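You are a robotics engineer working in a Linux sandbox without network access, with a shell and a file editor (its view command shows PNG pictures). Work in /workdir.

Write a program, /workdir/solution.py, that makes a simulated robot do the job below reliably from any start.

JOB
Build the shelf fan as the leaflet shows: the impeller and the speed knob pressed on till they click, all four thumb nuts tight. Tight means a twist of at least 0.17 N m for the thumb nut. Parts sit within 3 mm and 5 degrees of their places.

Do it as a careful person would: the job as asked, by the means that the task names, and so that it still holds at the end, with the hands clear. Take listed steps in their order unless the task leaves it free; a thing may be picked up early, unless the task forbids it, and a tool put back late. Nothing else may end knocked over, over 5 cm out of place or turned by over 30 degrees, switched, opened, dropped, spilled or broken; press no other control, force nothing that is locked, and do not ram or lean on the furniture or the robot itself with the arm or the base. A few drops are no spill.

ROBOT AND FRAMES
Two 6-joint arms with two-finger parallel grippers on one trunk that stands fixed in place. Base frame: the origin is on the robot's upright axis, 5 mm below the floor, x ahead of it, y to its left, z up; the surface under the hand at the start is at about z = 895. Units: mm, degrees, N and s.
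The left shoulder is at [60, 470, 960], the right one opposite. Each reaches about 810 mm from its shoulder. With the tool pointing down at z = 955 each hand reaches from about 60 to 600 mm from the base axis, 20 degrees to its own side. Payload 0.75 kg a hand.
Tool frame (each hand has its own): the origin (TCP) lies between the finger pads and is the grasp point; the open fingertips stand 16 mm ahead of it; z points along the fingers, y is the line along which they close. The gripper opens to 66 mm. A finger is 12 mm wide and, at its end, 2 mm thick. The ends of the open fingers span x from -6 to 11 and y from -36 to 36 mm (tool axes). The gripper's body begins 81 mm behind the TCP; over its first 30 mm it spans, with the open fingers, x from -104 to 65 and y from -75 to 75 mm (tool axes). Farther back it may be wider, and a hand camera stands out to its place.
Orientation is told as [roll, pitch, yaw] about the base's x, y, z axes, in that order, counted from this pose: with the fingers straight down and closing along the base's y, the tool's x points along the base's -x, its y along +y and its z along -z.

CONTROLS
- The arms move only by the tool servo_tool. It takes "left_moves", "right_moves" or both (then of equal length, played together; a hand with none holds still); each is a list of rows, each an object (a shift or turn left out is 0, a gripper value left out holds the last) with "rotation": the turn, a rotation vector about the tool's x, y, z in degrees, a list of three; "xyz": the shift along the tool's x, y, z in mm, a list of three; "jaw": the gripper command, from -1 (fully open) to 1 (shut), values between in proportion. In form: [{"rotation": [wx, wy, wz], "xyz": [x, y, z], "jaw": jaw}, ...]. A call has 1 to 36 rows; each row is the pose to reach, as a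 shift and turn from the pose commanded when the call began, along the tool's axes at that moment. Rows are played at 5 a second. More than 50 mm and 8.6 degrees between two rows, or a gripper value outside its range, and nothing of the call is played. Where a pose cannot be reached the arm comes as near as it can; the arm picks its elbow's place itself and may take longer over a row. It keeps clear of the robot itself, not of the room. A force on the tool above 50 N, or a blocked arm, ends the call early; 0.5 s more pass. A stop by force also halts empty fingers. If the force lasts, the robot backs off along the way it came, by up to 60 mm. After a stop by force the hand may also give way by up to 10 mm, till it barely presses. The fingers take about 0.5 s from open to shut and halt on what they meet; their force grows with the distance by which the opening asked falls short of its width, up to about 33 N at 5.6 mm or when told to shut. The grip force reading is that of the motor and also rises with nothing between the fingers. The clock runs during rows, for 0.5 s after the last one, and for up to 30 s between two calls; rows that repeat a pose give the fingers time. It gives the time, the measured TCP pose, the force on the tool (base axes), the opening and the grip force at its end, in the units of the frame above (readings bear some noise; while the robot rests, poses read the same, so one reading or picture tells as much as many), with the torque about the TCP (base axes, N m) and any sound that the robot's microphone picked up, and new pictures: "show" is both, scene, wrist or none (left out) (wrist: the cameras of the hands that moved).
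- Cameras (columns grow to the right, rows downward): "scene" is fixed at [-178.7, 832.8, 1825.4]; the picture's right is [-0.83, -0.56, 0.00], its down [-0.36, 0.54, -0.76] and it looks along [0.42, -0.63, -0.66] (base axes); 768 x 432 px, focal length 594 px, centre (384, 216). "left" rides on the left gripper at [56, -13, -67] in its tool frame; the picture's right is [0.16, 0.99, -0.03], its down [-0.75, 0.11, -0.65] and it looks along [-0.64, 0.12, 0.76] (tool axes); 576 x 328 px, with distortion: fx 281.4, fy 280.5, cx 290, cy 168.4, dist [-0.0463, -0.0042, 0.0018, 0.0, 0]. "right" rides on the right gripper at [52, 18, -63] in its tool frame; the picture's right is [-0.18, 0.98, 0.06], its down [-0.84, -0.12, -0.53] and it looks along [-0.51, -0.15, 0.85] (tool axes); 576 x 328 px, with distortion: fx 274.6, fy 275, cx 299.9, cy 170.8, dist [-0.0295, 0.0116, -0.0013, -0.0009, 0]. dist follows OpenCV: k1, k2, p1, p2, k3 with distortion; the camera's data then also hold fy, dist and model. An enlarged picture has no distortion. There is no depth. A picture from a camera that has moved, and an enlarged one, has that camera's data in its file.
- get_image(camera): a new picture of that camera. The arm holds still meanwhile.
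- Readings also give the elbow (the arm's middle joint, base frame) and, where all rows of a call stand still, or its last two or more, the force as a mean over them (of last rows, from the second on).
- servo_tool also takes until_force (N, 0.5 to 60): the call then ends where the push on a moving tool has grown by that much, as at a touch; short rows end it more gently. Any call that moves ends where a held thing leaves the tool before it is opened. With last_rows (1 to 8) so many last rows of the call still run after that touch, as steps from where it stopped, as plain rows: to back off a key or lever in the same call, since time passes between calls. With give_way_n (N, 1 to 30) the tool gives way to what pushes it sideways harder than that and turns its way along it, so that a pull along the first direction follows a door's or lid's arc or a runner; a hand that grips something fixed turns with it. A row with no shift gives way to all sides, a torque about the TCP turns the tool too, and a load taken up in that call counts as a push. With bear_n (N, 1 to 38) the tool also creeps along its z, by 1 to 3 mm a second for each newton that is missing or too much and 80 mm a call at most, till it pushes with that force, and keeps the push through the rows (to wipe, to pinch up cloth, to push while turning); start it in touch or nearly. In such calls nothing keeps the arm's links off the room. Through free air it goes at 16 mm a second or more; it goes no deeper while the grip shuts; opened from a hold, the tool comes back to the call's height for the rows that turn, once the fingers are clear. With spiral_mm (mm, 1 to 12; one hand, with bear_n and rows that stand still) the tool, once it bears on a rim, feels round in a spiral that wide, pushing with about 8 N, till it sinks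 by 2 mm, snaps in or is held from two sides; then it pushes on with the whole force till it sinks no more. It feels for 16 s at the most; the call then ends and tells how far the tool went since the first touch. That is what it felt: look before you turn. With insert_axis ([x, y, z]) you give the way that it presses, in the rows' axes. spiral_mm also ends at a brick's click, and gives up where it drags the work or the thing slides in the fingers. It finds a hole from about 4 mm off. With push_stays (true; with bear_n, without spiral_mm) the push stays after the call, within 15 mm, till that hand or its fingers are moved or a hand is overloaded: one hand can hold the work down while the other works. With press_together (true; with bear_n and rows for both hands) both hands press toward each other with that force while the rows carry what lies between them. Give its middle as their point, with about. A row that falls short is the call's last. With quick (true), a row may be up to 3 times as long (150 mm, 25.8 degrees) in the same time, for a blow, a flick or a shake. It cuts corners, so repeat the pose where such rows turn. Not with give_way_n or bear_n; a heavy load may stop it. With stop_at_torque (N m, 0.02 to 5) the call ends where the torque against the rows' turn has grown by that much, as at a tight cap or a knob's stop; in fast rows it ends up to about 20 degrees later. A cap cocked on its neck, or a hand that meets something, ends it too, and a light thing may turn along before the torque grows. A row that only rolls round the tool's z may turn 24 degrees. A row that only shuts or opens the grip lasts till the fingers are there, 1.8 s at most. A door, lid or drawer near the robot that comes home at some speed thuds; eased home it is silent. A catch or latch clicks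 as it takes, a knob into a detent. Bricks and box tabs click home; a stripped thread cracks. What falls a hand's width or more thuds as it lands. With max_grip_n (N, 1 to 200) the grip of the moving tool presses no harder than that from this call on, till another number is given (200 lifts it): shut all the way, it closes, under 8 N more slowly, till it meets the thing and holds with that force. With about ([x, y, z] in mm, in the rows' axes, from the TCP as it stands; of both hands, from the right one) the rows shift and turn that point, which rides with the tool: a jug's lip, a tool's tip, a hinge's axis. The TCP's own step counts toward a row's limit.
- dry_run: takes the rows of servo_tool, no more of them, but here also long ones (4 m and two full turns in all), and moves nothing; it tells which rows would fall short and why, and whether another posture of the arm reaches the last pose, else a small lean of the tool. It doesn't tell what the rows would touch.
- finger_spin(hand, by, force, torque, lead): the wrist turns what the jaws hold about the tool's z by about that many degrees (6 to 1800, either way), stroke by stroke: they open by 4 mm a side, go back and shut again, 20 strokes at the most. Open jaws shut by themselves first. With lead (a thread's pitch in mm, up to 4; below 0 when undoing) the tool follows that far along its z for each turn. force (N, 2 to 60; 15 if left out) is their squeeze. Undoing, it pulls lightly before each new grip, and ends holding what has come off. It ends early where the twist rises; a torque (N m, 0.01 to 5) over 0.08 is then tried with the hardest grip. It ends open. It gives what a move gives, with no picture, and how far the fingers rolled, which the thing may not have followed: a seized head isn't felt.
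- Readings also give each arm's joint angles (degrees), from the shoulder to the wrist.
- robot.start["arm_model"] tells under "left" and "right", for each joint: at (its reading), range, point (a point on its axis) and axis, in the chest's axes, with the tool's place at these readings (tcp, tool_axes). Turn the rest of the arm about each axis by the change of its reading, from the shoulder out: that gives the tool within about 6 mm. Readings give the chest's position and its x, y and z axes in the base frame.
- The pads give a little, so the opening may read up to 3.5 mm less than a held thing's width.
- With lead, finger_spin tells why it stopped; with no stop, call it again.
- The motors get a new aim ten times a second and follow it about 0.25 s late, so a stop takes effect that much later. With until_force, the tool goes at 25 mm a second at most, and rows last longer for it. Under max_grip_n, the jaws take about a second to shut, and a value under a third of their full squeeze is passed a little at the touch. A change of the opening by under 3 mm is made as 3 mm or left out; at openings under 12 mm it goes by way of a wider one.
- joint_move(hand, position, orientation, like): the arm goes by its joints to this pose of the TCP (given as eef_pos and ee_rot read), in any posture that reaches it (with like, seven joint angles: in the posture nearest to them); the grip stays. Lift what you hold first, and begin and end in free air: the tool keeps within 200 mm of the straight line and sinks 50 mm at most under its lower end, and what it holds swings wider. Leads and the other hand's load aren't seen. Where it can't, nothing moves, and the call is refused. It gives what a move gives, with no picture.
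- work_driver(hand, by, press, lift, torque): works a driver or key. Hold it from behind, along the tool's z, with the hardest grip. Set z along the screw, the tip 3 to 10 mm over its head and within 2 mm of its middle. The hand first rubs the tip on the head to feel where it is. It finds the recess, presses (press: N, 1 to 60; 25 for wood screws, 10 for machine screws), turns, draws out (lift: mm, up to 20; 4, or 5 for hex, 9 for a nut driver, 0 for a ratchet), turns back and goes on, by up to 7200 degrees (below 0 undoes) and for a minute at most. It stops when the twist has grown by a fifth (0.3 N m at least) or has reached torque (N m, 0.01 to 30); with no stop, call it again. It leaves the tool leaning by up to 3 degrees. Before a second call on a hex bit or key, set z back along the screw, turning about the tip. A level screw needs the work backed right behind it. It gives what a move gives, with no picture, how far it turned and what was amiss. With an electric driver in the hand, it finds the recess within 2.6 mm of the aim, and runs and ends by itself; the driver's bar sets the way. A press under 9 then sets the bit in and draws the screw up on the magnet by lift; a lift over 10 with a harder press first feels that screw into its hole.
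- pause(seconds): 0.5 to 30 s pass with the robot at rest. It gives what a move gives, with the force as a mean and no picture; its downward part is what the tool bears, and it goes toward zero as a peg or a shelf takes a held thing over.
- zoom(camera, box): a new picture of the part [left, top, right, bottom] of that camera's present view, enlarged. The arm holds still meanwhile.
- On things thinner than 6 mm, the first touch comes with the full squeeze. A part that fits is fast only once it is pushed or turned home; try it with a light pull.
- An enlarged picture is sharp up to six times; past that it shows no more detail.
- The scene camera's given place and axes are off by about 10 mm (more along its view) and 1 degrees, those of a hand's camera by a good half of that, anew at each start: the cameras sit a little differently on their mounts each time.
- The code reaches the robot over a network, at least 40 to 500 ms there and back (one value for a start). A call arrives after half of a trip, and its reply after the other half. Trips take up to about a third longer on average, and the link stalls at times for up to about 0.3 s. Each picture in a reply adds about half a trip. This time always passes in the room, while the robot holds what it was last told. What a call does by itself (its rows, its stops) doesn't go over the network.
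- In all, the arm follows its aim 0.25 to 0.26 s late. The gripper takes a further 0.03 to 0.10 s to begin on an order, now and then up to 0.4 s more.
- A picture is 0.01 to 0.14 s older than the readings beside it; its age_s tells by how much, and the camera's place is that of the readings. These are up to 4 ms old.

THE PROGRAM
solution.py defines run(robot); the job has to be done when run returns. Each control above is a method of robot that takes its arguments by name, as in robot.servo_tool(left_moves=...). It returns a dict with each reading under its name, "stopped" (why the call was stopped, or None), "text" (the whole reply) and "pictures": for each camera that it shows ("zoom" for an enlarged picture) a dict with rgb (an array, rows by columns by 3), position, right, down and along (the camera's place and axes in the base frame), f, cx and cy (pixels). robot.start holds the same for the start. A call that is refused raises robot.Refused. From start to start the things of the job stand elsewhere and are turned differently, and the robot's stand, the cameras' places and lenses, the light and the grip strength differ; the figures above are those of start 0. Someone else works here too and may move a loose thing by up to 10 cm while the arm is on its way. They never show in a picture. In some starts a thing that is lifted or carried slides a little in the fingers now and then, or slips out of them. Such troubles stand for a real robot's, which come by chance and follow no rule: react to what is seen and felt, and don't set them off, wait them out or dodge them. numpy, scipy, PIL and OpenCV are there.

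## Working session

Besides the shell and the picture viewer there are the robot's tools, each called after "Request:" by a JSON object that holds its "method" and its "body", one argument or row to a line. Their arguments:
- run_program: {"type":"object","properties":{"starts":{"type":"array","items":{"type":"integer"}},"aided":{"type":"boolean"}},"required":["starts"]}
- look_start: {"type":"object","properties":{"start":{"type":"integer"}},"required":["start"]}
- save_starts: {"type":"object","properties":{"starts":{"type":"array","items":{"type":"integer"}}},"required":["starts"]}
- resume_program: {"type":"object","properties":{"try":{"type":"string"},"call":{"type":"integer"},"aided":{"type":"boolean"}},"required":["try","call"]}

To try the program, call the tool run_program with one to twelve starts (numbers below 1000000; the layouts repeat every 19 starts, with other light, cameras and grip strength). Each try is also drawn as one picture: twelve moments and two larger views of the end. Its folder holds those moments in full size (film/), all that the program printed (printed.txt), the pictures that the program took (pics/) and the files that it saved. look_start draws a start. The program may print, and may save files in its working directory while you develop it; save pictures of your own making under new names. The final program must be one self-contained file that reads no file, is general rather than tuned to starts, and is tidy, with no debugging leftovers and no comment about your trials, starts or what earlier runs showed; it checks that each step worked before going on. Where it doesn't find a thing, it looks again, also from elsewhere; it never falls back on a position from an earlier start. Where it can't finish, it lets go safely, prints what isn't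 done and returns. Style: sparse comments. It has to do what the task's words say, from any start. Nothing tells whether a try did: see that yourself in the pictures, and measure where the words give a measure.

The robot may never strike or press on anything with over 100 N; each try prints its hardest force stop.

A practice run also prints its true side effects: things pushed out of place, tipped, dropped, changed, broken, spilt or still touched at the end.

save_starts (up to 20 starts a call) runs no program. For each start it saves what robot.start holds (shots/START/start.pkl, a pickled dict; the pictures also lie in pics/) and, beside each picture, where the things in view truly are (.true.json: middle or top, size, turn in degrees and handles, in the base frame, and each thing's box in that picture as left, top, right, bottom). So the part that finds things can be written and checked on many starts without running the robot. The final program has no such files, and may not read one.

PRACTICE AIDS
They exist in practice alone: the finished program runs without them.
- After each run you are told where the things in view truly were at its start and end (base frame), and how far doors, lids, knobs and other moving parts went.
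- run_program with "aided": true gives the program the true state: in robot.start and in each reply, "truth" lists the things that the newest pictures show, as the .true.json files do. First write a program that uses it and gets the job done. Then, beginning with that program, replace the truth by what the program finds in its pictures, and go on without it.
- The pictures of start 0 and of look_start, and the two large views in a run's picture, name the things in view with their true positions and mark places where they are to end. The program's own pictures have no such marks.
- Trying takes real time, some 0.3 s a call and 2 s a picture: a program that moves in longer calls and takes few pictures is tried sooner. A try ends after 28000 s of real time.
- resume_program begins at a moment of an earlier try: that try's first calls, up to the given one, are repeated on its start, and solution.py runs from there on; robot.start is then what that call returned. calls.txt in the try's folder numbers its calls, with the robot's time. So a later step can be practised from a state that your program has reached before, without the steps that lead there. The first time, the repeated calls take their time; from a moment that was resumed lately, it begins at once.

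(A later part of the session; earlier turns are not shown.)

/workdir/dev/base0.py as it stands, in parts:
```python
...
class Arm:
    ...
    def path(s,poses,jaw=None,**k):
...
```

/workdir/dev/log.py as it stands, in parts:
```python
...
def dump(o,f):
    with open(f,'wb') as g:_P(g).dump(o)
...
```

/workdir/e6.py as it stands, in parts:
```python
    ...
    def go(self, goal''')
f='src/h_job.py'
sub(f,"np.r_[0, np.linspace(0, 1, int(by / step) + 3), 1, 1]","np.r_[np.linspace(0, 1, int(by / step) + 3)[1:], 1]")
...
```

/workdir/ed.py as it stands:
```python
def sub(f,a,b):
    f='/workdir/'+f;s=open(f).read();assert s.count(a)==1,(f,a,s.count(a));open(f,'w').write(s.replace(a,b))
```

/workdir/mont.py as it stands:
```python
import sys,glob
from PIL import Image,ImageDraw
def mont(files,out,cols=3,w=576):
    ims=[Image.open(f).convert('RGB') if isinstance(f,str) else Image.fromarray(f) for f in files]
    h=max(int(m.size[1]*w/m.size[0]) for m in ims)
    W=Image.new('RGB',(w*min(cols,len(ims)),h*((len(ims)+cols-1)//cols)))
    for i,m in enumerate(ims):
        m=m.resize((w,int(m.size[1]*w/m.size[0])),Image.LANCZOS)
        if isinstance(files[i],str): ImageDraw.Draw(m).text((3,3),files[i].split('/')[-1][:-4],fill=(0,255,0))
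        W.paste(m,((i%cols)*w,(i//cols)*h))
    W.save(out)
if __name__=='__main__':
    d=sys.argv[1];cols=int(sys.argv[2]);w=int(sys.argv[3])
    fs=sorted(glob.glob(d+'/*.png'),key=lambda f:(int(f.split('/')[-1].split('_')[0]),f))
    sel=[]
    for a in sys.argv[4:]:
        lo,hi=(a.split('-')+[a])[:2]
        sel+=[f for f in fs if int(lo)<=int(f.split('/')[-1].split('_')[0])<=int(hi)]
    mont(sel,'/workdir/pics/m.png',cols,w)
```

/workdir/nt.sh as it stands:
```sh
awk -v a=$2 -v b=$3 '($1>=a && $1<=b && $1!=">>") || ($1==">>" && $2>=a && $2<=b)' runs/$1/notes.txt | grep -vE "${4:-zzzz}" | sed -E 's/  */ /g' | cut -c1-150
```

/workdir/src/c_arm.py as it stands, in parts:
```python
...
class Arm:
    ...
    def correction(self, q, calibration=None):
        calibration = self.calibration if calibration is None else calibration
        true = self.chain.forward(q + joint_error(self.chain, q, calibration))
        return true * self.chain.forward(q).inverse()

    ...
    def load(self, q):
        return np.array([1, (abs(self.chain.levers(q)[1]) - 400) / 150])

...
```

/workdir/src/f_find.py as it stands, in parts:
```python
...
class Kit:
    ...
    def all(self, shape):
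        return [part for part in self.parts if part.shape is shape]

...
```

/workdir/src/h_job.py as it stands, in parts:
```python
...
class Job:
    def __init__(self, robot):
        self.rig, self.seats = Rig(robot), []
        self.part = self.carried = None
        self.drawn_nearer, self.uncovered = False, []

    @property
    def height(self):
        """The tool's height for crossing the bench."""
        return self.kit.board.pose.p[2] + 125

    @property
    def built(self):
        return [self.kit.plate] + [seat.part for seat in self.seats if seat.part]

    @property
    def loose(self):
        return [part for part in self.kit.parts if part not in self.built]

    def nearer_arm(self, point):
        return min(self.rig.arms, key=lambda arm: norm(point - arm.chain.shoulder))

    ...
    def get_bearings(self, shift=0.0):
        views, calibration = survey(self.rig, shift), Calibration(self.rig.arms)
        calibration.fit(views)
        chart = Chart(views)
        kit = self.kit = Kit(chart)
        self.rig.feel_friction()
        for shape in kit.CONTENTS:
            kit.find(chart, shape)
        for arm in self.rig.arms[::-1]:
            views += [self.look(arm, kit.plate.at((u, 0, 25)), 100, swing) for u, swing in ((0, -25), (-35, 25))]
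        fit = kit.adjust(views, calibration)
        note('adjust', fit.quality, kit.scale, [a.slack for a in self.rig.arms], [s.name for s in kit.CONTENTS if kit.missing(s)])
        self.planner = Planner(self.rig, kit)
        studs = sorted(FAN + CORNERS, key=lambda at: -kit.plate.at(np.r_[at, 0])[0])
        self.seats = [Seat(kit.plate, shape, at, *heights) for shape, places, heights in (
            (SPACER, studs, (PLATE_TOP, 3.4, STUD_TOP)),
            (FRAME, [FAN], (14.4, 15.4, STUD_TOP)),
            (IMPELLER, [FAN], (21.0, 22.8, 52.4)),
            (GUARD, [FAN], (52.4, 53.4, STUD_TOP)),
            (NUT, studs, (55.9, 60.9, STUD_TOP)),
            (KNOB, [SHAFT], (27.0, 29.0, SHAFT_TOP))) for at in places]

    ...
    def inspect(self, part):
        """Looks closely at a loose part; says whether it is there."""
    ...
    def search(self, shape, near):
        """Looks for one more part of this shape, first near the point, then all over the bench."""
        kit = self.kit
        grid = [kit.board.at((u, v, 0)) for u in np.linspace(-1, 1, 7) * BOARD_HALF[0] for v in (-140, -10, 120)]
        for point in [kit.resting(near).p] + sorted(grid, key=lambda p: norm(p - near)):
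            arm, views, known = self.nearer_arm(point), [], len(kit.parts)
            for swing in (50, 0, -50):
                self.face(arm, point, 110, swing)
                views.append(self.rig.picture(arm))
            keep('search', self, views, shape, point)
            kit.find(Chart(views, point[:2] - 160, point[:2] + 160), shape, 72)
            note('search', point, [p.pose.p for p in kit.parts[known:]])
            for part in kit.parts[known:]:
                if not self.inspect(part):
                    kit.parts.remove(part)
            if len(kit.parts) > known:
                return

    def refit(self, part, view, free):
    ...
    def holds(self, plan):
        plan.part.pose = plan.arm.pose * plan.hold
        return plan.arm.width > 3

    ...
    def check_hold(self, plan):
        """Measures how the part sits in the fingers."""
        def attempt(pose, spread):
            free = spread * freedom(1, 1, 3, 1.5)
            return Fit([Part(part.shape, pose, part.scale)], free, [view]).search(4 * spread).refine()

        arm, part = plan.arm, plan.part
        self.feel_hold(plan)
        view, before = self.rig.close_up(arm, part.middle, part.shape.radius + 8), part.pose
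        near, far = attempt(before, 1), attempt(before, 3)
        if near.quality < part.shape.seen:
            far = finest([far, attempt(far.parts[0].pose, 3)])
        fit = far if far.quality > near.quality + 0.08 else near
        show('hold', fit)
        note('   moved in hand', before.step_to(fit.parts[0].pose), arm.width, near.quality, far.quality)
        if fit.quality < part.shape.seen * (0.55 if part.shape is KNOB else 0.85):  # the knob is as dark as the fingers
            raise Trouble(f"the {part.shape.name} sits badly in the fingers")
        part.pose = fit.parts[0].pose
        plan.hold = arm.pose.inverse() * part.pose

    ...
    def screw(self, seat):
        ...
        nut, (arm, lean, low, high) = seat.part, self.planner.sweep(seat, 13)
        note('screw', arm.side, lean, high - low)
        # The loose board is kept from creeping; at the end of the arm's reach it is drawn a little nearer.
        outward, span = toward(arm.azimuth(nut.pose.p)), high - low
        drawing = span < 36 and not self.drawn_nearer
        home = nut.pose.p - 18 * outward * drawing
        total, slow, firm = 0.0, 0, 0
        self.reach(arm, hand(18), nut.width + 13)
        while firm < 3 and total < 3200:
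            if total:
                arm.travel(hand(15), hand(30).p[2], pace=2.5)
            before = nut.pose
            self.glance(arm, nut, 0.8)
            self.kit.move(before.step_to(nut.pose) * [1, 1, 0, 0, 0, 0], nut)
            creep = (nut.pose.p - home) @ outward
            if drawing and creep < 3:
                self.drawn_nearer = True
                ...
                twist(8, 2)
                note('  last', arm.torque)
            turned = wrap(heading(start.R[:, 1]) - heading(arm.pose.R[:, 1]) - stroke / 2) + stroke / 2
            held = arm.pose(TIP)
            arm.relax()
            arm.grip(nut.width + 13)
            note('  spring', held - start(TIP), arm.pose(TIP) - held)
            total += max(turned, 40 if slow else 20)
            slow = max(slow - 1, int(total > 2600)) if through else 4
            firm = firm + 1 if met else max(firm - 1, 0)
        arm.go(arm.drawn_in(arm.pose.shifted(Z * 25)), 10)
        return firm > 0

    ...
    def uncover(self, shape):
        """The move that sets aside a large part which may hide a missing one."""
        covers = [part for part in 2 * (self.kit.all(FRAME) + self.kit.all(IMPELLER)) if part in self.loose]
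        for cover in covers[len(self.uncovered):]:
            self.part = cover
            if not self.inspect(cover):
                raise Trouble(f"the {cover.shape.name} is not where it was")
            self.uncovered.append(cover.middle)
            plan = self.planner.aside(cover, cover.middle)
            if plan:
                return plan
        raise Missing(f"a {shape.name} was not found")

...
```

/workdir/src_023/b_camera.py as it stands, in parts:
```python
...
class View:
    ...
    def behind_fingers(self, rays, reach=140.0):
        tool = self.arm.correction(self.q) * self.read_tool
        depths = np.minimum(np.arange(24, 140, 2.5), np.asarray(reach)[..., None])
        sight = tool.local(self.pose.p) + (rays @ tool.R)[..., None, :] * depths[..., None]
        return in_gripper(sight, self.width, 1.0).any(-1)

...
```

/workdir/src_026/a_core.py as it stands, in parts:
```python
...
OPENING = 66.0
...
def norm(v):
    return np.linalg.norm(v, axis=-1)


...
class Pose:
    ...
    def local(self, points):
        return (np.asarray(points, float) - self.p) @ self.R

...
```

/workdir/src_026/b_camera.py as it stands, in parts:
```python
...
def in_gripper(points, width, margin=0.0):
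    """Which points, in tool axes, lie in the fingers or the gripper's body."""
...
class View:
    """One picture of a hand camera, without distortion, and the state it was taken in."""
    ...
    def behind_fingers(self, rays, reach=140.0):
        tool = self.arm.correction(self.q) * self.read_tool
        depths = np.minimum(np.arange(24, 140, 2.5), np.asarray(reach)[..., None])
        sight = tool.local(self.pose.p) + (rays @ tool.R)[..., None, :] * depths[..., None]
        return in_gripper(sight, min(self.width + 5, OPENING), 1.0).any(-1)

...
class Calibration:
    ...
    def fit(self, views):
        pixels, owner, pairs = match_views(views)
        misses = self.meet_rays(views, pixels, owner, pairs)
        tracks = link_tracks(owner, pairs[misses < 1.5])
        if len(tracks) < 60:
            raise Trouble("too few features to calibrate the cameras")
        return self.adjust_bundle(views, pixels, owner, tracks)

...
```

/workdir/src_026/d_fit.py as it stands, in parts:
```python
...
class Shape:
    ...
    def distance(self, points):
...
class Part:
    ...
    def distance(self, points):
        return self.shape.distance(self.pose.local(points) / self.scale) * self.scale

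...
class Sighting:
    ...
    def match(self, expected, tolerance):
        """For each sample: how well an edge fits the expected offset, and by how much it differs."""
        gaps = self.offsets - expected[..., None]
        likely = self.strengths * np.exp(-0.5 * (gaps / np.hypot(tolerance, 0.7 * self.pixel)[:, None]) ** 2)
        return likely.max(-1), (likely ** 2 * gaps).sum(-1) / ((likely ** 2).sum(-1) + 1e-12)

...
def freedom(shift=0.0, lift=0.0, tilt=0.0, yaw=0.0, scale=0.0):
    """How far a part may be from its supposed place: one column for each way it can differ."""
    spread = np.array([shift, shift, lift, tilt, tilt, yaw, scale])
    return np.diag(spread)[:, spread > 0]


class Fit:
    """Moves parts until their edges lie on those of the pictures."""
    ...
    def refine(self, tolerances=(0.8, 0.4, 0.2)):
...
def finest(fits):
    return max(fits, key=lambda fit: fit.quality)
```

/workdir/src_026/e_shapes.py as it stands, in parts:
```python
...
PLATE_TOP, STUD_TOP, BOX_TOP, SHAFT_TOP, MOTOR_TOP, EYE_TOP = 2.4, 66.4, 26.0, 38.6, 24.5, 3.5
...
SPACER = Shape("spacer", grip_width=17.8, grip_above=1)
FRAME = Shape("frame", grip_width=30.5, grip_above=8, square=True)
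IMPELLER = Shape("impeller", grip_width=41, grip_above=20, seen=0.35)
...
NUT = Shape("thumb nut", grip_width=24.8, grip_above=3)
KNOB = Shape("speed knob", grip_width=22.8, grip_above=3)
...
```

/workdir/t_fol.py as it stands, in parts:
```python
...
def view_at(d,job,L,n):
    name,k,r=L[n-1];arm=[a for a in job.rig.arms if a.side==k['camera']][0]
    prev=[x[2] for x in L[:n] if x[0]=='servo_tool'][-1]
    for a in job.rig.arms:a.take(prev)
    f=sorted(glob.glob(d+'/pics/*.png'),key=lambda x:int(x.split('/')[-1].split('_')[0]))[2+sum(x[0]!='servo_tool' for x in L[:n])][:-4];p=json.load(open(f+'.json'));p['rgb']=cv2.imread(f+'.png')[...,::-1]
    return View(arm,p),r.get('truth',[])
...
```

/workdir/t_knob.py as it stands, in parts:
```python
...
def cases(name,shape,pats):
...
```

View /workdir/m.png

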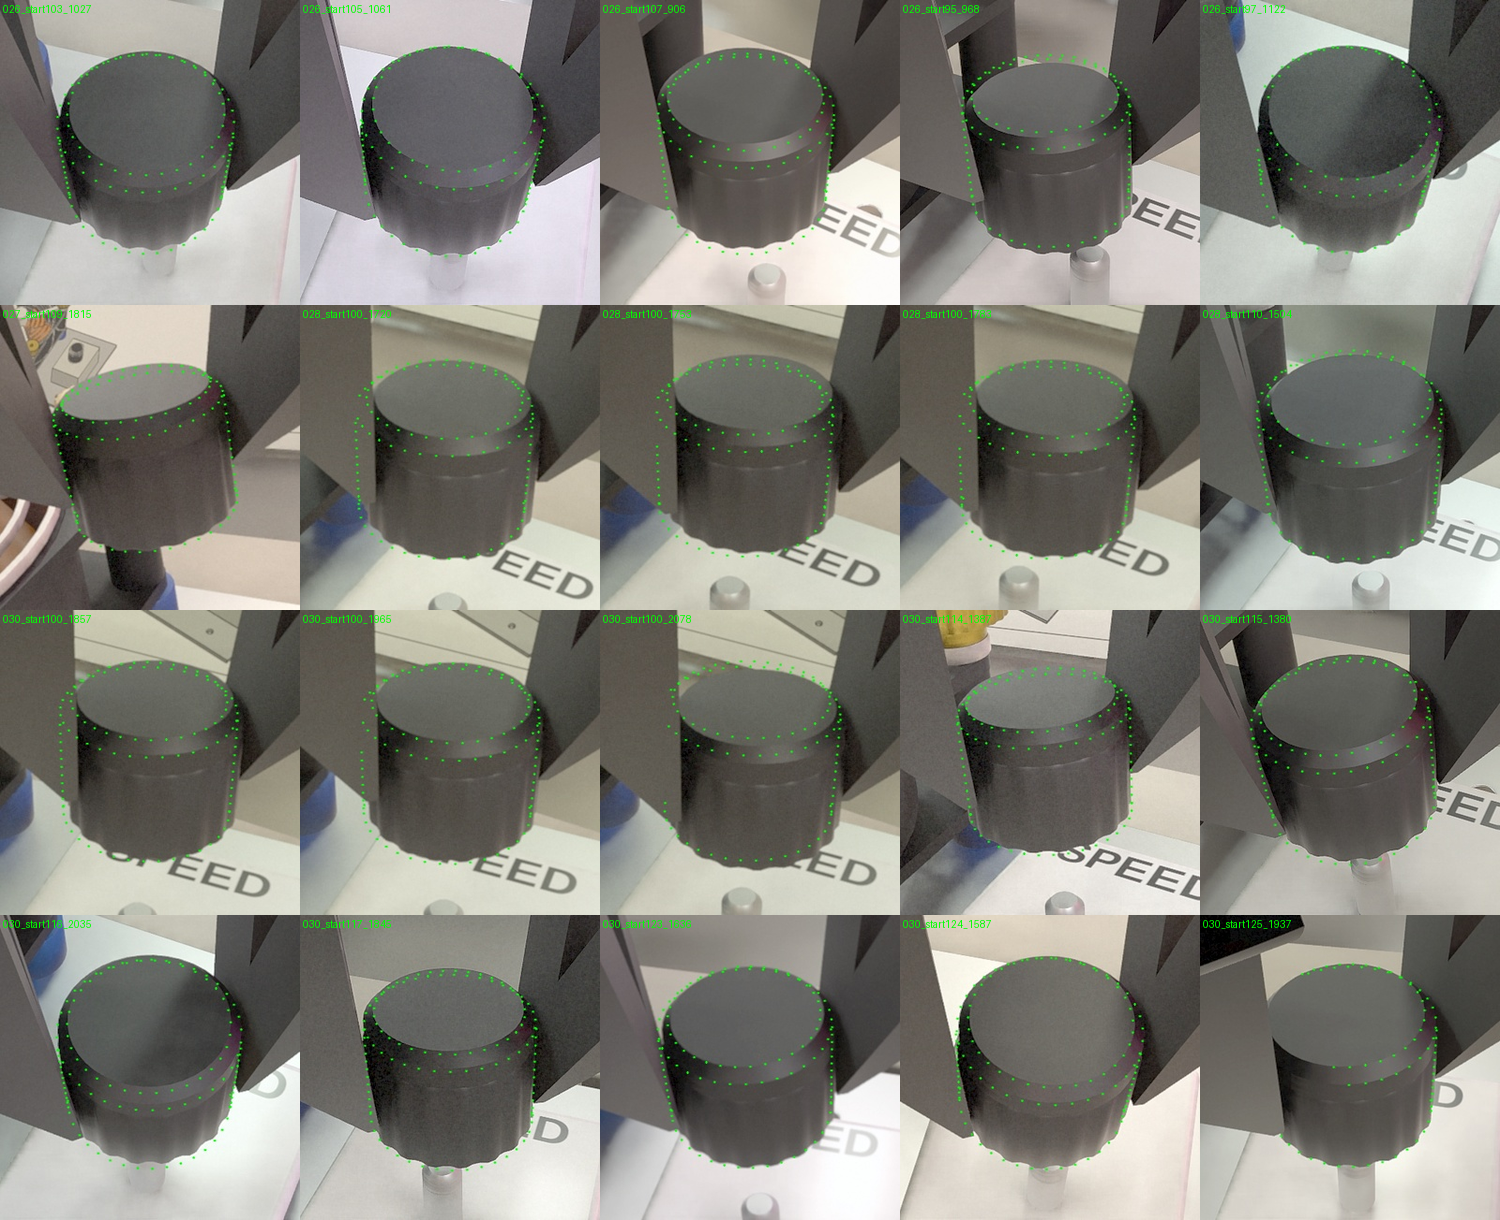

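```bash
cd /workdir && cat > t_knob2.py <<'E'
from t_knob import *
import os
if not os.path.exists('/tmp/holds.pkl'):
    dump({k:cases(n,s,['02[5-9]_*','030_*']) for k,n,s in (('K','speed knob',KNOB),('N','thumb nut',NUT),('S','spacer',SPACER))},'/tmp/holds.pkl')
H=load('/tmp/holds.pkl')
def mask(extra):
    def behind_fingers(self, rays, reach=140.0):
        tool = self.arm.correction(self.q) * self.read_tool
        depths = np.minimum(np.arange(24, 140, 2.5), np.asarray(reach)[..., None])
        sight = tool.local(self.pose.p) + (rays @ tool.R)[..., None, :] * depths[..., None]
        return in_gripper(sight, min(self.width + extra, OPENING), 1.0).any(-1)
    View.behind_fingers=behind_fingers
def check(shape,view,before,scale):
    def attempt(pose, spread):
        free = spread * freedom(1, 1, 3, 1.5)
        return Fit([Part(shape, pose, scale)], free, [view]).search(4 * spread).refine()
    near, far = attempt(before, 1), attempt(before, 3)
    if near.quality < shape.seen:
        far = finest([far, attempt(far.parts[0].pose, 3)])
    return far if far.quality > near.quality + 0.08 else near
if __name__=='__main__':
  for k,shape in (('K',KNOB),('N',NUT),('S',SPACER)):
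    R={}
    for e in (5,2,0,-2):
        mask(e);R[e]=[]
        for name,v,pose,scale,tool in H[k]:
            f=check(shape,v,pose,scale);R[e].append(np.r_[(f.parts[0].pose.p-pose.p)@tool.R,f.quality])
        a=R[e]=np.array(R[e]);print(k,e,len(a),'median|d|',np.median(np.abs(a[:,:3]),0),'mean',np.median(a[:,:3],0),'n>2.5',(norm(a[:,:3])>2.5).sum(),'q',np.percentile(a[:,3],[0,5,25,50]))
    for i,c in enumerate(H[k]):
        if max(norm(R[e][i,:3]) for e in R)>2.5 or min(R[e][i,3] for e in R)<.4:print('  ',c[0],*[R[e][i].round(2) for e in R])
E
time python t_knob2.py 2>&1 | sed -E 's/  */ /g' | cut -c1-170
```

```text
K 5 21 median|d| [0.48 0.54 0.36] mean [-0.43 -0.54 0.12] n>2.5 7 q [0.27 0.31 0.36 0.51]
K 2 21 median|d| [0.27 0.4 0.29] mean [-0.04 -0.39 -0.28] n>2.5 0 q [0.39 0.45 0.48 0.51]
K 0 21 median|d| [0.27 0.34 0.3 ] mean [-0.08 -0.32 -0.27] n>2.5 0 q [0.43 0.45 0.49 0.52]
K -2 21 median|d| [0.3 0.39 0.3 ] mean [-0.09 -0.36 -0.28] n>2.5 0 q [0.46 0.48 0.52 0.54]
 028_start100:1720 [-2.66 -2.81 3.05 0.36] [ 0.23 -0.91 -0.29 0.49] [ 0.27 -0.87 -0.36 0.5 ] [ 0.36 -0.81 -0.62 0.49]
 028_start100:1753 [-2.61 -2.94 1.9 0.31] [ 0.16 -1.03 -1.11 0.45] [ 0.18 -1.01 -1.17 0.48] [ 0.21 -1.05 -1.16 0.49]
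 028_start100:1783 [-2.6 -2.77 2.75 0.34] [ 0.21 -0.85 -0.69 0.48] [ 0.17 -0.82 -0.66 0.49] [ 0.16 -0.87 -0.5 0.52]
 030_start100:1857 [-3.04 -2.71 3.23 0.32] [-0.02 -0.68 -0.6 0.47] [-0.02 -0.64 -0.67 0.49] [ 0. -0.61 -0.76 0.49]
 030_start100:1965 [-3.4 -2.78 3.95 0.31] [-0.44 -0.65 0.02 0.48] [-0.45 -0.63 0.02 0.52] [-0.45 -0.64 0.08 0.52]
 030_start100:2078 [-1.51 -2.64 3.4 0.27] [ 1.19 -0.61 -0.12 0.39] [ 1.19 -0.65 -0.08 0.43] [ 1.23 -0.64 -0.13 0.48]
 030_start114:1387 [-2.63 -1.21 1.58 0.42] [-0.32 0.18 -0.26 0.49] [-0.31 0.25 -0.43 0.45] [-0.21 0.34 -0.98 0.46]
N 5 116 median|d| [0.31 0.3 0.35] mean [-0.11 -0.23 0.09] n>2.5 10 q [0.14 0.41 0.58 0.61]
N 2 116 median|d| [0.26 0.26 0.29] mean [ 0.07 -0.14 -0.1 ] n>2.5 3 q [0.1 0.53 0.59 0.62]
N 0 116 median|d| [0.26 0.22 0.26] mean [ 0.08 -0.13 -0.1 ] n>2.5 2 q [0.09 0.52 0.6 0.64]
N -2 116 median|d| [0.26 0.23 0.23] mean [ 0.07 -0.12 -0.11] n>2.5 2 q [0.09 0.49 0.63 0.67]
 025_start87:1157 [ 0.7 -0.28 2.41 0.57] [1.23 0.28 1.61 0.59] [1.29 0.2 1.49 0.64] [1.28 0.23 1.51 0.66]
 025_start90:560 [-0.28 -1.15 -0.05 0.48] [-0.48 -1.07 0.55 0.43] [-0.43 -0.97 1.05 0.38] [-0.34 -1.11 0.36 0.41]
 025_start90:1514 [-0.05 -0.39 0.19 0.56] [-0.06 -0.2 0.49 0.47] [-0.07 -0.18 0.59 0.48] [ 0.01 -0.34 0.5 0.39]
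 027_start113:650 [1.82 2.11 0.27 0.6 ] [1.84 2.15 0.21 0.62] [1.95 2.12 0.03 0.67] [1.94 2.12 0.03 0.67]
 028_start100:1063 [-1.78 -1.59 0.85 0.41] [-0.88 -0.78 -0.35 0.61] [-1.02 -0.69 -0.22 0.62] [-0.96 -0.57 -0.35 0.69]
 028_start100:1347 [-1.77 -2.15 2.66 0.37] [ 0.34 -0.36 -0.31 0.63] [ 0.46 -0.37 -0.48 0.68] [ 0.45 -0.37 -0.46 0.7 ]
 029_start100:14 [-0.81 -0.13 -0.16 0.14] [-1.47 -1.33 0.16 0.26] [-0.72 -0.17 -0.13 0.17] [-0.8 -0.28 -0.1 0.2 ]
 029_start100:324 [ 0.9 -5.98 -3.94 0.32] [ 0.92 -0.06 0.29 0.1 ] [ 0.9 -0.19 0.21 0.09] [ 0.9 -0.19 0.21 0.09]
 030_start100:1254 [-1.28 -2.11 1.54 0.41] [ 0.38 -0.78 -0.57 0.63] [ 0.16 -0.62 -0.37 0.65] [ 0.35 -0.69 -0.58 0.68]
 030_start100:1531 [-0.18 -1.14 0.92 0.37] [ 0.62 -0.43 -0.14 0.6 ] [ 0.5 -0.22 -0.05 0.6 ] [ 0.44 -0.38 0.03 0.63]
 030_start100:1561 [-1.28 -2.16 1.7 0.4 ] [ 0.65 -0.64 -0.8 0.61] [ 0.63 -0.62 -0.82 0.6 ] [ 0.64 -0.71 -0.82 0.63]
 030_start116:440 [ 0.8 -0.23 2.57 0.56] [0.93 0.01 2.31 0.63] [ 1.21 -0.06 1.85 0.67] [ 1.23 -0.04 1.82 0.66]
 030_start123:695 [ 1.14 -0.71 2.4 0.59] [ 1.18 -0.69 2.31 0.65] [ 1.37 -0.59 1.89 0.68] [ 1.38 -0.58 1.87 0.7 ]
 030_start126:693 [0.94 0.4 3.34 0.6 ] [ 1.48 -0.27 2.58 0.58] [ 1.52 -0.31 2.48 0.59] [ 1.48 -0.45 2.45 0.61]
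S 5 154 median|d| [0.44 0.3 0.4 ] mean [-0.44 0.04 0.29] n>2.5 5 q [0.4 0.47 0.54 0.58]
S 2 154 median|d| [0.24 0.22 0.25] mean [-0.16 -0.11 -0.04] n>2.5 1 q [0.49 0.59 0.62 0.64]
S 0 154 median|d| [0.25 0.19 0.22] mean [-0.13 -0.1 -0.07] n>2.5 1 q [0.52 0.57 0.64 0.67]
S -2 154 median|d| [0.24 0.19 0.23] mean [-0.13 -0.1 -0.07] n>2.5 1 q [0.5 0.55 0.63 0.66]
 025_start87:249 [-1.24 0.27 -2.12 0.51] [-1.09 0.13 -2.34 0.56] [-1.11 0.13 -2.31 0.57] [-1.14 0.14 -2.27 0.54]
 026_start103:159 [-1.36 1.24 1.72 0.49] [-0.25 0.35 0.14 0.62] [-0.25 0.33 0.12 0.63] [-0.24 0.33 0.08 0.62]
 026_start110:158 [-1.47 1.18 1.71 0.46] [-0.07 0.04 -0.3 0.64] [-0.1 0.05 -0.25 0.68] [-0.12 0.08 -0.22 0.63]
 030_start116:92 [-1.4 -1.43 1.86 0.47] [ 0.13 -0.38 -0.4 0.68] [ 0.13 -0.38 -0.41 0.7 ] [ 0.14 -0.39 -0.42 0.68]
 030_start126:71 [-1.97 1.03 2. 0.46] [-0.33 -0.15 -0.56 0.63] [-0.35 -0.16 -0.52 0.64] [-0.36 -0.15 -0.5 0.6 ]
 030_start126:104 [-1.98 1.88 3.43 0.4 ] [0.19 0.17 0.22 0.6 ] [0.14 0.17 0.3 0.57] [0.09 0.23 0.48 0.56]
real	1m25.383s
user	2m28.076s
sys	0m0.749s
```

```bash
cd /workdir && cat > t_knob3.py <<'E'
from t_knob2 import *
import random
random.seed(1)
SH={s.name:s for s in (KNOB,NUT,SPACER,IMPELLER)}
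R=[]
for d in sorted(glob.glob('runs/030_*')):
    s,L=pickle.load(open(d+'/log.pkl','rb'));job=load(sorted(glob.glob(d+'/job_*.pkl'))[0])
    lines=[l for l in open(d+'/notes.txt') if re.search('(refit|hold) (%s)'%'|'.join(SH),l)]
    lines=sorted(lines,key=lambda l:num(l.split(' q ')[1])[0])[:14]+random.sample(lines,14)+[l for l in lines if 'hold imp' in l]
    for l in lines:
        shape=SH[re.search('|'.join(SH),l)[0]];n=int(l.split()[0]);p=num(l.split('[')[1])[:3]
        v,T=view_at(d,job,L,n);r=[]
        for e in (5,0):
            mask(e);f=Fit([Part(shape,Pose(np.array(p)+[.5,-.5,0],job.kit.board.pose.R),job.kit.scale)],freedom(1.2,.8,.1,.5),[v]).search(4).refine();r+=[f.quality,f.evidence,norm(f.parts[0].pose.p-p)]
        R.append(r)
        if r[3]<r[0]-.04 or (r[3]<.46 and r[0]>.44):print(d[-3:],l.split()[:4],v.width,np.round(r,2))
R=np.array(R);print(len(R),np.median(R,0))
E
time python t_knob3.py 2>&1 | cut -c1-150
```

```text
100 ['110', '213', 'hold', 'spacer'] 15.2 [0.38 7.83 3.61 0.25 2.21 2.8 ]
117 ['259', '508', 'hold', 'impeller'] 37.1 [ 0.47 11.47  0.27  0.46  8.29  0.3 ]
117 ['259', '508', 'hold', 'impeller'] 37.1 [ 0.47 11.47  0.27  0.46  8.29  0.3 ]
290 [ 0.6  13.05  0.23  0.62 12.53  0.24]
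real	0m21.429s
user	0m40.025s
sys	0m0.443s
```

```bash
cd /workdir && for d in runs/02[5-8]_* runs/030_*; do echo "$d scale $(grep adjust $d/notes.txt | awk '{print $5}') : $(grep -B1 -E '^ *[0-9]+ +[0-9]+ screw ' $d/notes.txt | grep seated | sed -E 's/.*\[(.*)\].*/\1/' | awk '{printf "%s ",$3}') | home $(grep -B1 -E '=== seat (8|9|10|11) ' $d/notes.txt | grep seated | sed -E 's/.*\[(.*)\].*/\1/' | awk '{printf "%s ",$3}')"; done; python sc.py 030 | cut -c1-170
```

```text
runs/025_start85 scale 0.93 : 5.78 5. 5.59  | home 0.84 1.28 1.44 
runs/025_start87 scale 0.96 : 5.9 5.58 6.2 6.19  | home 0.44 1.03 1.32 1.78 
runs/025_start90 scale 0.94 : 5.07 5. 5.54 6.04  | home 0.83 0.73 1.49 2.08 
runs/025_start92 scale 0.98 : 6.78 7. 6.98  | home 1.77 1.88 1.59 
runs/026_start100 scale 0.96 : 5.33 6.16  | home 
runs/026_start103 scale 0.93 : 5.21 6.06 5.47 6.12  | home 1.61 0.32 1.75 1.85 
runs/026_start105 scale 0.98 : 5.79 5.91 6.39 5.97  | home 1.14 1.35 1.76 0.73 
runs/026_start107 scale 0.93 : 4.82 4.79 5.54 5.26  | home 0.67 0. 1.57 1.51 
runs/026_start110 scale 0.97 : 5.06 4.67 5.85  | home 
runs/026_start113 scale 0.93 :  | home 
runs/026_start95 scale 0.93 : 4.1 4.66 5.25 5.61  | home 0.57 0.86 1.37 1.15 
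runs/026_start97 scale 0.97 : 6.87 7.12 7.27 7.05  | home 1.67 1.37 2.09 2.09 
runs/027_start100 scale 0.96 : 4.94 3.97 2.9 3.22 3.49 3.6 4.02 4.18 4.25 4.24 4.61  | home 
runs/027_start109 scale 0.94 : 4.92 5.32 5.46 5.68  | home 1.12 1.29 1.46 1.49 
runs/027_start110 scale 0.97 : 4.91 5.02 5.59 7.05 6.74 6.57 6.76 6.18 5.98 5.88 5.71 5.35 3.94 3.89  | home 1.75 1.22 
runs/027_start113 scale 0.93 : 4.45 3.53  | home 
runs/028_start100 scale 0.96 : 4.71 4.23 5.1 6.25 6.21  | home 1.33 1.28 2.44 2.28 
runs/028_start110 scale 0.97 : 5.63 5.16 5.52 6.03 3.47  | home 1.47 0.79 1.17 1.87 
runs/028_start113 scale 0.93 : 4.55 4.35 6.52 3.27 3.63 3.35 3.39 3.29 3.51 3.24 2.92 3.25 3.45  | home 1.66 0.26 
runs/030_start100 scale 0.96 : 5.01 1.21 4.68 6.04 5.21  | home 1.21 0.83 1.85 1.53 
runs/030_start113 scale 0.93 : 4.46 4.26 5.03 5.17  | home 0.69 0.94 1.3 1.44 
runs/030_start114 scale 0.93 : 4.4 4.9 5.27 5.  | home 1.04 1.35 1.62 1.57 
runs/030_start115 scale 0.97 : 5.84 4.93 6.58 6.44  | home 1.02 0.83 1.98 2.92 
runs/030_start116 scale 0.97 : 7.68 6.97 7.04 7.09 7.6  | home 1.71 1.75 1.45 2.05 
runs/030_start117 scale 0.95 : 5.67 5.32 5.93 5.9  | home 1.23 1.63 1.62 1.95 
runs/030_start123 scale 0.93 : 5.05 4.69 5.66 4.56  | home 0.79 0.84 1.36 0.43 
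runs/030_start124 scale 0.98 : 6.35 6.09 5.85 5.73  | home 1.42 1.51 1.22 1.67 
runs/030_start125 scale 0.96 : 5.39 5.02 6.03 6.23  | home 1.08 0.72 0.52 1.67 
runs/030_start126 scale 0.93 : 5.02 5.87 5.96 3.68  | home 1.32 1.54 1.71 
## runs/030_start100
397 l 49 70 f*26FS nut [71 69 69 55] sum 1866 tq [0.07, -0.33, -0.2] [0.24] creep -2..2 rise 1.1
740 l 46 80 f*0FSSS nut [6 2 1] sum 9 tq [-0.33, -0.44, -0.24] [0.28, 0.19, 0.3] creep -4..0 rise 1.6
849 r 49 70 f*26FSSS nut [69 49 19  5] sum 1889 tq [-0.44, -0.32, -0.47] [0.24, 0.32, 0.28] creep -5..0 rise 0.4
1294 l 37 130 f*14FSSS nut [132  48  11   9] sum 1896 tq [-0.06, -0.49, 0.04] [0.33, 0.42, 0.55] creep -7..1 rise 1.5
1581 r 34 120 f*15FSSS nut [119  81   8   6] sum 1887 tq [-0.34, -0.38, -0.26] [0.3, 0.49, 0.63] creep -4..1 rise 1.0
## runs/030_start113
786 l 49 80 f*1FssssfffffffffffffffffffFSSS nut [81 41  9  5] sum 1832 tq [-0.22, -0.18, -0.31] [0.32, 0.36, 0.27] creep -1..2 rise 0.9
1156 r 49 90 f*18FssssFSSS nut [31 29  4  3] sum 1833 tq [-0.11, -0.21, -0.3] [0.3, 0.22, 0.19] creep -4..0 rise 0.8
1522 l 30 120 f*15FSSS nut [119  23   7   4] sum 1842 tq [-0.33, -0.31, -0.37] [0.28, 0.38, 0.38] creep -2..-0 rise 1.6
1759 r 30 120 f*15FSSS nut [120  48   4   4] sum 1851 tq [-0.39, -0.38, -0.29] [0.21, 0.29, 0.35] creep -1..1 rise 1.4
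## runs/030_start114
383 l 34 120 f*15FSSS nut [120  49   2   2] sum 1855 tq [-0.09, -0.15, -0.27] [0.31, 0.27, 0.21] creep -2..0 rise 0.8
628 l 46 90 f*21FSSS nut [91 58 10  1] sum 1853 tq [-0.17, -0.27, -0.17] [0.22, 0.2, 0.17] creep -1..0 rise 1.4
970 l 0 220 f*8FSSS nut [219  85  11   4] sum 1849 tq [-0.23, -0.21, -0.08] [0.34, 0.39, 0.32] creep 1..2 rise 1.1
1145 l 26 120 f*15FSSS nut [120  44   3   2] sum 1853 tq [-0.34, -0.26, -0.21] [0.39, 0.31, 0.28] creep -1..0 rise 1.7
## runs/030_start115
360 l 34 110 f*17FSsSSsSS nut [1 1 1 1] sum 1923 tq [0.25, -0.11, -0.12] [0.26, 0.03, 0.03, 0.22, 0.25] creep -0..1 rise 1.0
734 l 0 220 f*8FSSS nut [220 157   4   4] sum 1920 tq [-0.07, -0.17, -0.14] [0.36, 0.38, 0.36] creep -1..0 rise 2.3
928 l 6 170 f*11FSSS nut [167  63  21   0] sum 1939 tq [-0.04, -0.18, -0.2] [0.37, 0.29, 0.23] creep 1..2 rise 1.9
1206 l 0 220 f*8FSSS nut [219 171   3   3] sum 1919 tq [-0.24, -0.19, -0.13] [0.27, 0.27, 0.37] creep 1..2 rise 2.3
## runs/030_start116
471 r 43 100 f*1FssssfffffffffffffffffffffffFSSS nut [102  57   8   7] sum 2656 tq [-0.16, -0.38, -0.27] [0.24, 0.31, 0.28] creep -2..2 rise 1.8
956 r 17 140 f*1 nut [] sum 0 tq [0.08] [] creep 0..0 rise 7.6
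1032 r 17 130 f*20FSSS nut [130  37  11   1] sum 2646 tq [-0.05, -0.32, -0.35] [0.32, 0.29, 0.28] creep -1..1 rise 2.0
1401 r 17 110 f*24sSSS nut [108  35  18   0] sum 2643 tq [-0.15, -0.19, -0.25] [0.32, 0.19, 0.32] creep -1..2 rise 2.3
1826 r 0 220 f*12SSS nut [218 219  29   6] sum 2650 tq [-0.2, -0.31, -0.38] [0.31, 0.39, 0.41] creep 0..1 rise 1.9
## runs/030_start117
344 r 46 90 f*2FssssfffffffffffffffffFSSS nut [89 63  4 16] sum 1955 tq [-0.2, -0.23, -0.11] [0.2, 0.15, 0.14] creep -1..2 rise 1.1
730 l 43 100 f*20FssSssssFsssssssssssssssssss nut [1 1 0 1] sum 1982 tq [0.06, 0.26, 0.24] [] creep -3..0 rise 1.1
1304 r 22 120 f*16FSSS nut [119  29   2   1] sum 1947 tq [-0.18, -0.19, -0.22] [0.2, 0.28, 0.23] creep -1..1 rise 1.4
1586 l 17 120 f*16FSSS nut [120  32   3   0] sum 1948 tq [-0.19, -0.02, 0.05] [0.11, 0.28, 0.3] creep -2..0 rise 1.3
## runs/030_start123
414 r 43 100 f*19FSSS nut [98 68 10  4] sum 1976 tq [-0.34, -0.38, -0.28] [0.27, 0.54, 0.3] creep -6..0 rise 1.0
708 r 49 70 f*28FSSS nut [70 18  8  8] sum 1977 tq [-0.33, -0.34, -0.45] [0.25, 0.46, 0.57] creep -1..1 rise 0.5
1127 r 6 150 f*13FSSS nut [150  19  11   6] sum 1976 tq [-0.26, -0.37, -0.4] [0.33, 0.4, 0.35] creep 1..2 rise 1.1
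1378 r 34 110 f*17FSSS nut [108 108  12   8] sum 1968 tq [-0.15, -0.21, -0.24] [0.3, 0.34, 0.58] creep -0..0 rise 0.8
## runs/030_start124
460 r 46 100 f*22FSSS nut [98 17  8  3] sum 2230 tq [-0.35, -0.39, -0.34] [0.29, 0.28, 0.31] creep -6..1 rise 1.4
784 r 22 120 f*18FSSS nut [118  78  11   4] sum 2236 tq [-0.13, -0.34, -0.35] [0.31, 0.35, 0.33] creep -1..0 rise 1.8
1085 r 12 130 f*17FSSS nut [128  89  11   7] sum 2219 tq [-0.02, -0.33, -0.35] [0.26, 0.34, 0.42] creep -3..0 rise 5.9
1397 r 0 220 f*10FSSS nut [220  20   7   8] sum 2226 tq [-0.28, -0.38, -0.3] [0.35, 0.45, 0.48] creep -4..-0 rise 0.0
## runs/030_start125
382 r 49 100 f*23FSSsSsssSsssSssssssssS nut [1 1 0 1] sum 2196 tq [0.19, 0.25, -0.13] [0.03, 0.12, 0.0, 0.16] creep -3..1 rise 0.8
972 l 46 80 f*29FSSS nut [5 0 1 0] sum 2179 tq [-0.2, -0.08, -0.11] [0.23, 0.3, 0.14] creep -2..0 rise 1.3
1392 r 17 120 f*17FSSS nut [120 118  13   1] sum 2172 tq [-0.11, -0.12, -0.09] [0.29, 0.25, 0.26] creep -1..1 rise 1.2
1684 l 30 120 f*17FsSSS nut [117   6   1   1] sum 2173 tq [-0.11, -0.02, -0.13] [0.23, 0.2, 0.17] creep -2..-0 rise 2.2
## runs/030_start126
395 l 37 120 f*17FSSS nut [120  41   2   0] sum 2073 tq [-0.18, -0.41, -0.06] [0.26, 0.32, 0.26] creep -4..1 rise 0.8
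707 l 0 220 f*9FSSS nut [218  87  10   9] sum 2079 tq [-0.11, -0.18, -0.31] [0.19, 0.38, 0.38] creep 0..2 rise 1.3
917 l 6 190 f*0Fssssffffff nut [188 188 191 189] sum 1336 tq [0.09, 0.1, 0.05] [] creep 0..5 rise 3.8
1089 l 6 170 f*4FSSS nut [170  41  15   4] sum 736 tq [-0.04, -0.09, -0.31] [0.33, 0.39, 0.26] creep 1..2 rise 2.2
```

```bash
cd /workdir && bash nt.sh 030_start113 300 700 "settle|arrive|  by|bear|true|lower|search .*\[\]$|group|plate by" | cut -c1-135; grep -c TROUBLE runs/030_start113/notes.txt; python -c "
from mont import mont
d='runs/030_start113/'
mont([d+'d0195_inspect0.jpg',d+'d0195_inspect1.jpg',d+'d0199_inspect0.jpg',d+'d0199_inspect1.jpg',d+'d0281_inspect0.jpg',d+'d0281_inspect1.jpg'],'m.png',2,576)"
```

```text
 301 806 search [638.38 198.43 904.35] [array([664.6 , 203.48, 918.08])]
 305 827 inspect spacer q 0.14 ev 10.44 [660.5 207.38 923.58] tilt 137.84 wob 0.12
 311 844 search [629.73 80.43 904.3 ] [array([659.32, 203.42, 929.14])]
 315 872 inspect spacer q 0.17 ev 10.34 [662.83 202.45 924.44] tilt 142.0 wob 0.08
 321 888 search [647.03 316.44 904.41] [array([659.95, 218.8 , 924.08])]
 325 900 inspect spacer q 0.14 ev 9.43 [653.07 218.67 918.36] tilt 89.52 wob 0.05
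 449 1367 search [638.38 198.43 904.35] [array([667.6 , 183.94, 897.12])]
 453 1384 inspect spacer q 0.14 ev 4.85 [667.5 183.83 896.98] tilt 0.18 wob 0.01
 459 1401 search [629.73 80.43 904.3 ] [array([667.83, 183.55, 896.89])]
 463 1419 inspect spacer q 0.39 ev 8.54 [662.88 186.41 910.34] tilt 134.14 wob 0.02
 481 1500 search [647.03 316.44 904.41] [array([667.31, 183.31, 896.86])]
 485 1514 inspect spacer q 0.21 ev 5.78 [667.6 183.48 896.98] tilt 0.18 wob 0.03
 589 1873 inspect frame q 0.69 ev 144.28 [593.86 153.78 904.2 ] tilt 0.13 wob 1.04
 591 1878 refit frame q 0.72 ev 61.19 [594.06 153.67 904.37] tilt 0.12 wob 0.29
 596 1888 at pick [ 0.66 -0.39 -1.57 0.44 -0.5 -0.01] [-3.8 3.4 0.2]
 599 1890 hold frame q 0.62 ev 42.1 [595.33 153.39 929.07] tilt 0.25 wob 0.08
 599 1890 moved in hand [ 0.22 0.53 -0.3 0. -0.05 0.15] 28.1 0.62 0.62
 601 1899 hold frame q 0.66 ev 44.77 [439.57 312.27 918.57] tilt 0.61 wob 0.06
 601 1899 moved in hand [-0.38 -0.05 0.05 0.07 0.06 0.03] 28.1 0.66 0.66
 620 1934 search [593.87 153.78 904.21] [array([667.66, 183.37, 896.9 ])]
 624 1946 inspect spacer q 0.71 ev 35.33 [667.53 183.49 896.9 ] tilt 0.16 wob 0.35
 628 1956 inspect spacer q 0.7 ev 34.99 [667.76 183.52 896.85] tilt 0.17 wob 0.65
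 628 1956 PLAN spacer left lean 43.0 cost 36.37 Seat [491.7 -44.74 906.15] 0.93
 630 1962 refit spacer q 0.65 ev 16.54 [666.99 183.34 896.97] tilt 0.15 wob 0.19
 634 1970 at pick [ 0.64 -0.15 1.02 0.61 -0.17 0.16] [ 1.2 -1. 2.1]
 638 1979 hold spacer q 0.65 ev 15.61 [487.56 -46.43 981.4 ] tilt 1.18 wob 0.08
 638 1979 moved in hand [ 0.55 -0.11 -0.04 0.39 0.1 0. ] 15.3 0.65 0.65
 659 2015 refit spacer q 0.77 ev 16.9 [491.42 -44.42 907.24] tilt 0.11 wob 0.06
 659 2015 seated? True [ 0.19 -0.45 0.97] 0.11
 659 2015 === seat 4 call 659
 663 2026 inspect frame q 0.66 ev 143.79 [442.53 307.82 904.28] tilt 0.18 wob 0.83
 663 2026 PLAN frame left lean 40.0 cost 41.6 Seat [544.4 1.01 917.65] 0.93
 665 2034 refit frame q 0.66 ev 53.06 [443.11 308.09 904.36] tilt 0.12 wob 0.52
 669 2043 at pick [-0.01 0.24 -0.11 -0.13 -0.3 -0.03] [-0.6 0. 0.8]
 674 2057 hold frame q 0.54 ev 23.79 [542.54 -0.15 979.15] tilt 0.65 wob 0.05
 674 2057 moved in hand [ 0.04 0.1 0.32 -0.1 0.1 -0.17] 27.9 0.54 0.54
 692 2087 refit frame q 0.66 ev 62.62 [544.57 0.57 918.03] tilt 0.12 wob 0.05
 692 2087 seated? True [0.44 0.17 0.45] 0.12
 692 2087 === seat 5 call 692
 696 2098 inspect impeller q 0.64 ev 30.62 [452.34 149.64 903.89] tilt 0.2 wob 0.72
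 696 2098 PLAN impeller left lean 43.0 cost 37.92 Seat [544.41 1.02 923.74] 1.68
 698 2104 refit impeller q 0.51 ev 12.46 [452.64 149.88 903.84] tilt 0.2 wob 0.08
3
```

View /workdir/m.png

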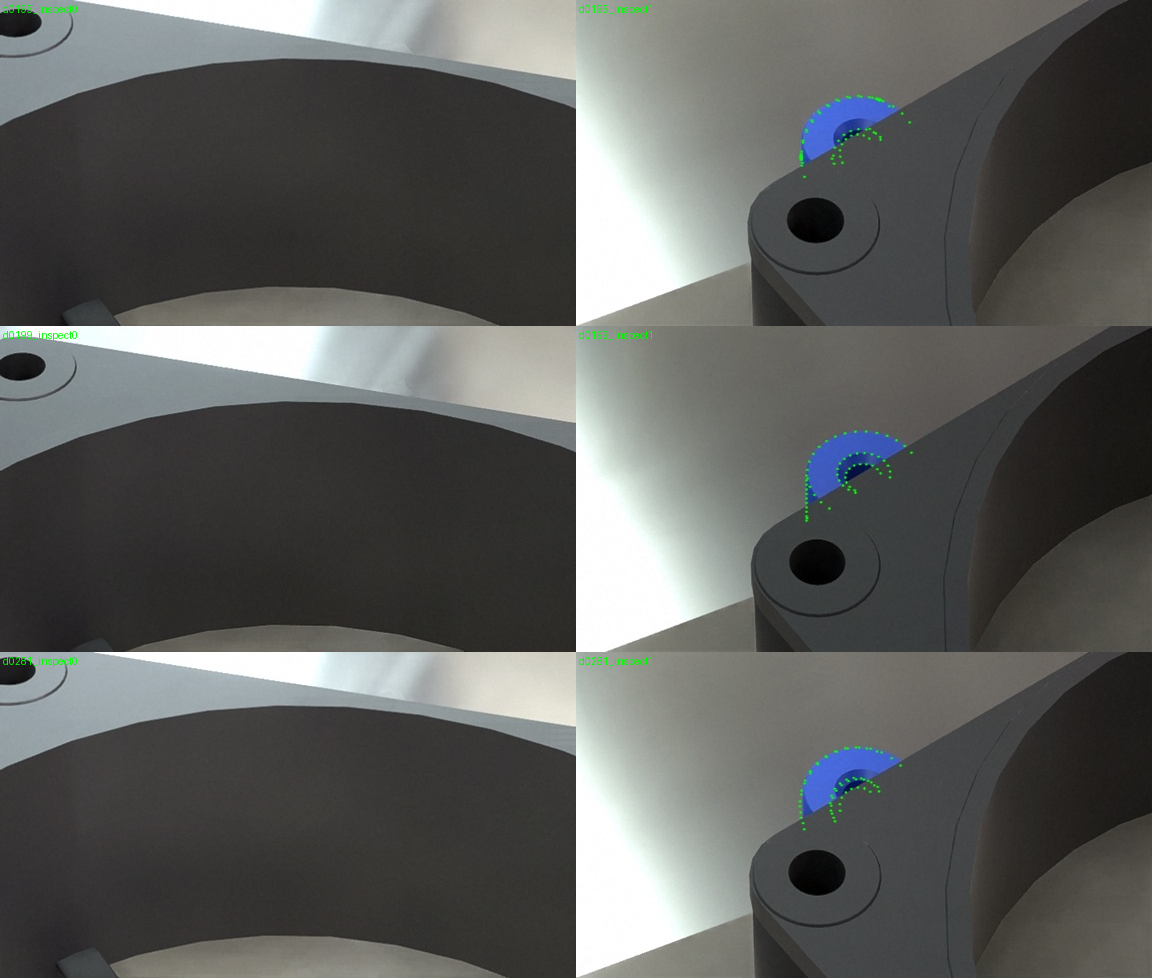

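```bash
cd /workdir && rm -rf src_030 && cp -r src src_030 && python - <<'E'
from ed import sub
sub('src/b_camera.py',"in_gripper(sight, min(self.width + 5, OPENING), 1.0)","in_gripper(sight, self.width, 1.0)")
h='src/h_job.py'
sub(h,"""        if fit.quality < part.shape.seen * (0.55 if part.shape is KNOB else 0.85):  # the knob is as dark as the fingers
""","""        if fit.quality < part.shape.seen * (0.7 if part.shape is KNOB else 0.85):  # the knob is as dark as the fingers
""")
sub(h,"(NUT, studs, (55.9, 60.9, STUD_TOP))","(NUT, studs, (56.9, 61.7, STUD_TOP))")
sub(h,"total < 3200","total < 3700")
sub(h,"int(total > 2600)","int(total > 3000)")
sub(h,"""            for part in kit.parts[known:]:
                if not self.inspect(part):
                    kit.parts.remove(part)
            if len(kit.parts) > known:
                return
""","""            half_hidden = any(cover.distance(part.middle) < 25
                              for part in kit.parts[known:] for cover in self.covers if cover is not part)
            for part in kit.parts[known:]:
                if not self.inspect(part):
                    kit.parts.remove(part)
            if len(kit.parts) > known or half_hidden and not self.uncovered:
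                return
""")
sub(h,"""    def nearer_arm(self, point):""","""    @property
    def covers(self):
        \"\"\"The loose parts that are large enough to hide a small one.\"\"\"
        return [part for part in self.kit.all(FRAME) + self.kit.all(IMPELLER) if part in self.loose]

    def nearer_arm(self, point):""")
sub(h,"""        covers = [part for part in 2 * (self.kit.all(FRAME) + self.kit.all(IMPELLER)) if part in self.loose]
        for cover in covers[len(self.uncovered):]:""","""        for cover in (2 * self.covers)[len(self.uncovered):]:""")
E
cat ed.py; cat > mkfinal.py <<'E'
import glob,re,ast
src=''.join(open(f).read() for f in sorted(glob.glob('/workdir/src/*.py')))
out=[l for l in src.split('\n') if not re.match(r'\s*(note|show|keep|checkpoint)\(',l) and not l.endswith('#DEV')]
text='\n'.join(out)
open('/workdir/final.py','w').write(text)
tree=ast.parse(text)
import builtins
names={n.id for n in ast.walk(tree) if isinstance(n,ast.Name) and isinstance(n.ctx,ast.Load)}
attrs={n.attr for n in ast.walk(tree) if isinstance(n,ast.Attribute) and isinstance(n.ctx,ast.Load)}
top=set(dir(builtins))
for n in tree.body:
    if isinstance(n,(ast.FunctionDef,ast.ClassDef)):top.add(n.name)
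    elif isinstance(n,(ast.Import,ast.ImportFrom)):top|={a.asname or a.name for a in n.names}
    else:top|={m.id for m in ast.walk(n) if isinstance(m,ast.Name) and isinstance(m.ctx,ast.Store)}
print('unused globals',top-set(dir(builtins))-names-{'run'})
print('unused attrs',{n.attr for n in ast.walk(tree) if isinstance(n,ast.Attribute) and isinstance(n.ctx,ast.Store)}-attrs)
for c in tree.body:
    for f in (c.body if isinstance(c,ast.ClassDef) else [c]):
        if not isinstance(f,ast.FunctionDef):continue
        if f is not c and f.name not in attrs and not f.name.startswith('__'):print('unused method',f.name)
        st={n.id for n in ast.walk(f) if isinstance(n,ast.Name) and isinstance(n.ctx,ast.Store)}|{n.arg for n in ast.walk(f) if isinstance(n,ast.arg)}|{n.name for n in ast.walk(f) if isinstance(n,ast.FunctionDef) and n is not f}
        ld={n.id for n in ast.walk(f) if isinstance(n,ast.Name) and isinstance(n.ctx,ast.Load)}
        if st-ld-{'_','self'}:print('unused in',f.name,st-ld-{'_','self'})
        if ld-st-top:print('UNDEFINED in',f.name,ld-st-top)
print(len(out),'lines; longest',max(map(len,out)),'; over 120:',sum(len(l)>120 for l in out))
E
python mkfinal.py
```

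```text
def sub(f,a,b):
    f='/workdir/'+f;s=open(f).read();assert s.count(a)==1,(f,a,s.count(a));open(f,'w').write(s.replace(a,b))
unused globals set()
unused attrs {'information', 'index', 'torque'}
unused in park {'cost'}
unused in get_bearings {'fit'}
unused in screw {'held'}
UNDEFINED in fill {'error'}
UNDEFINED in build {'trouble'}
UNDEFINED in run {'trouble'}
1987 lines; longest 124 ; over 120: 8
```

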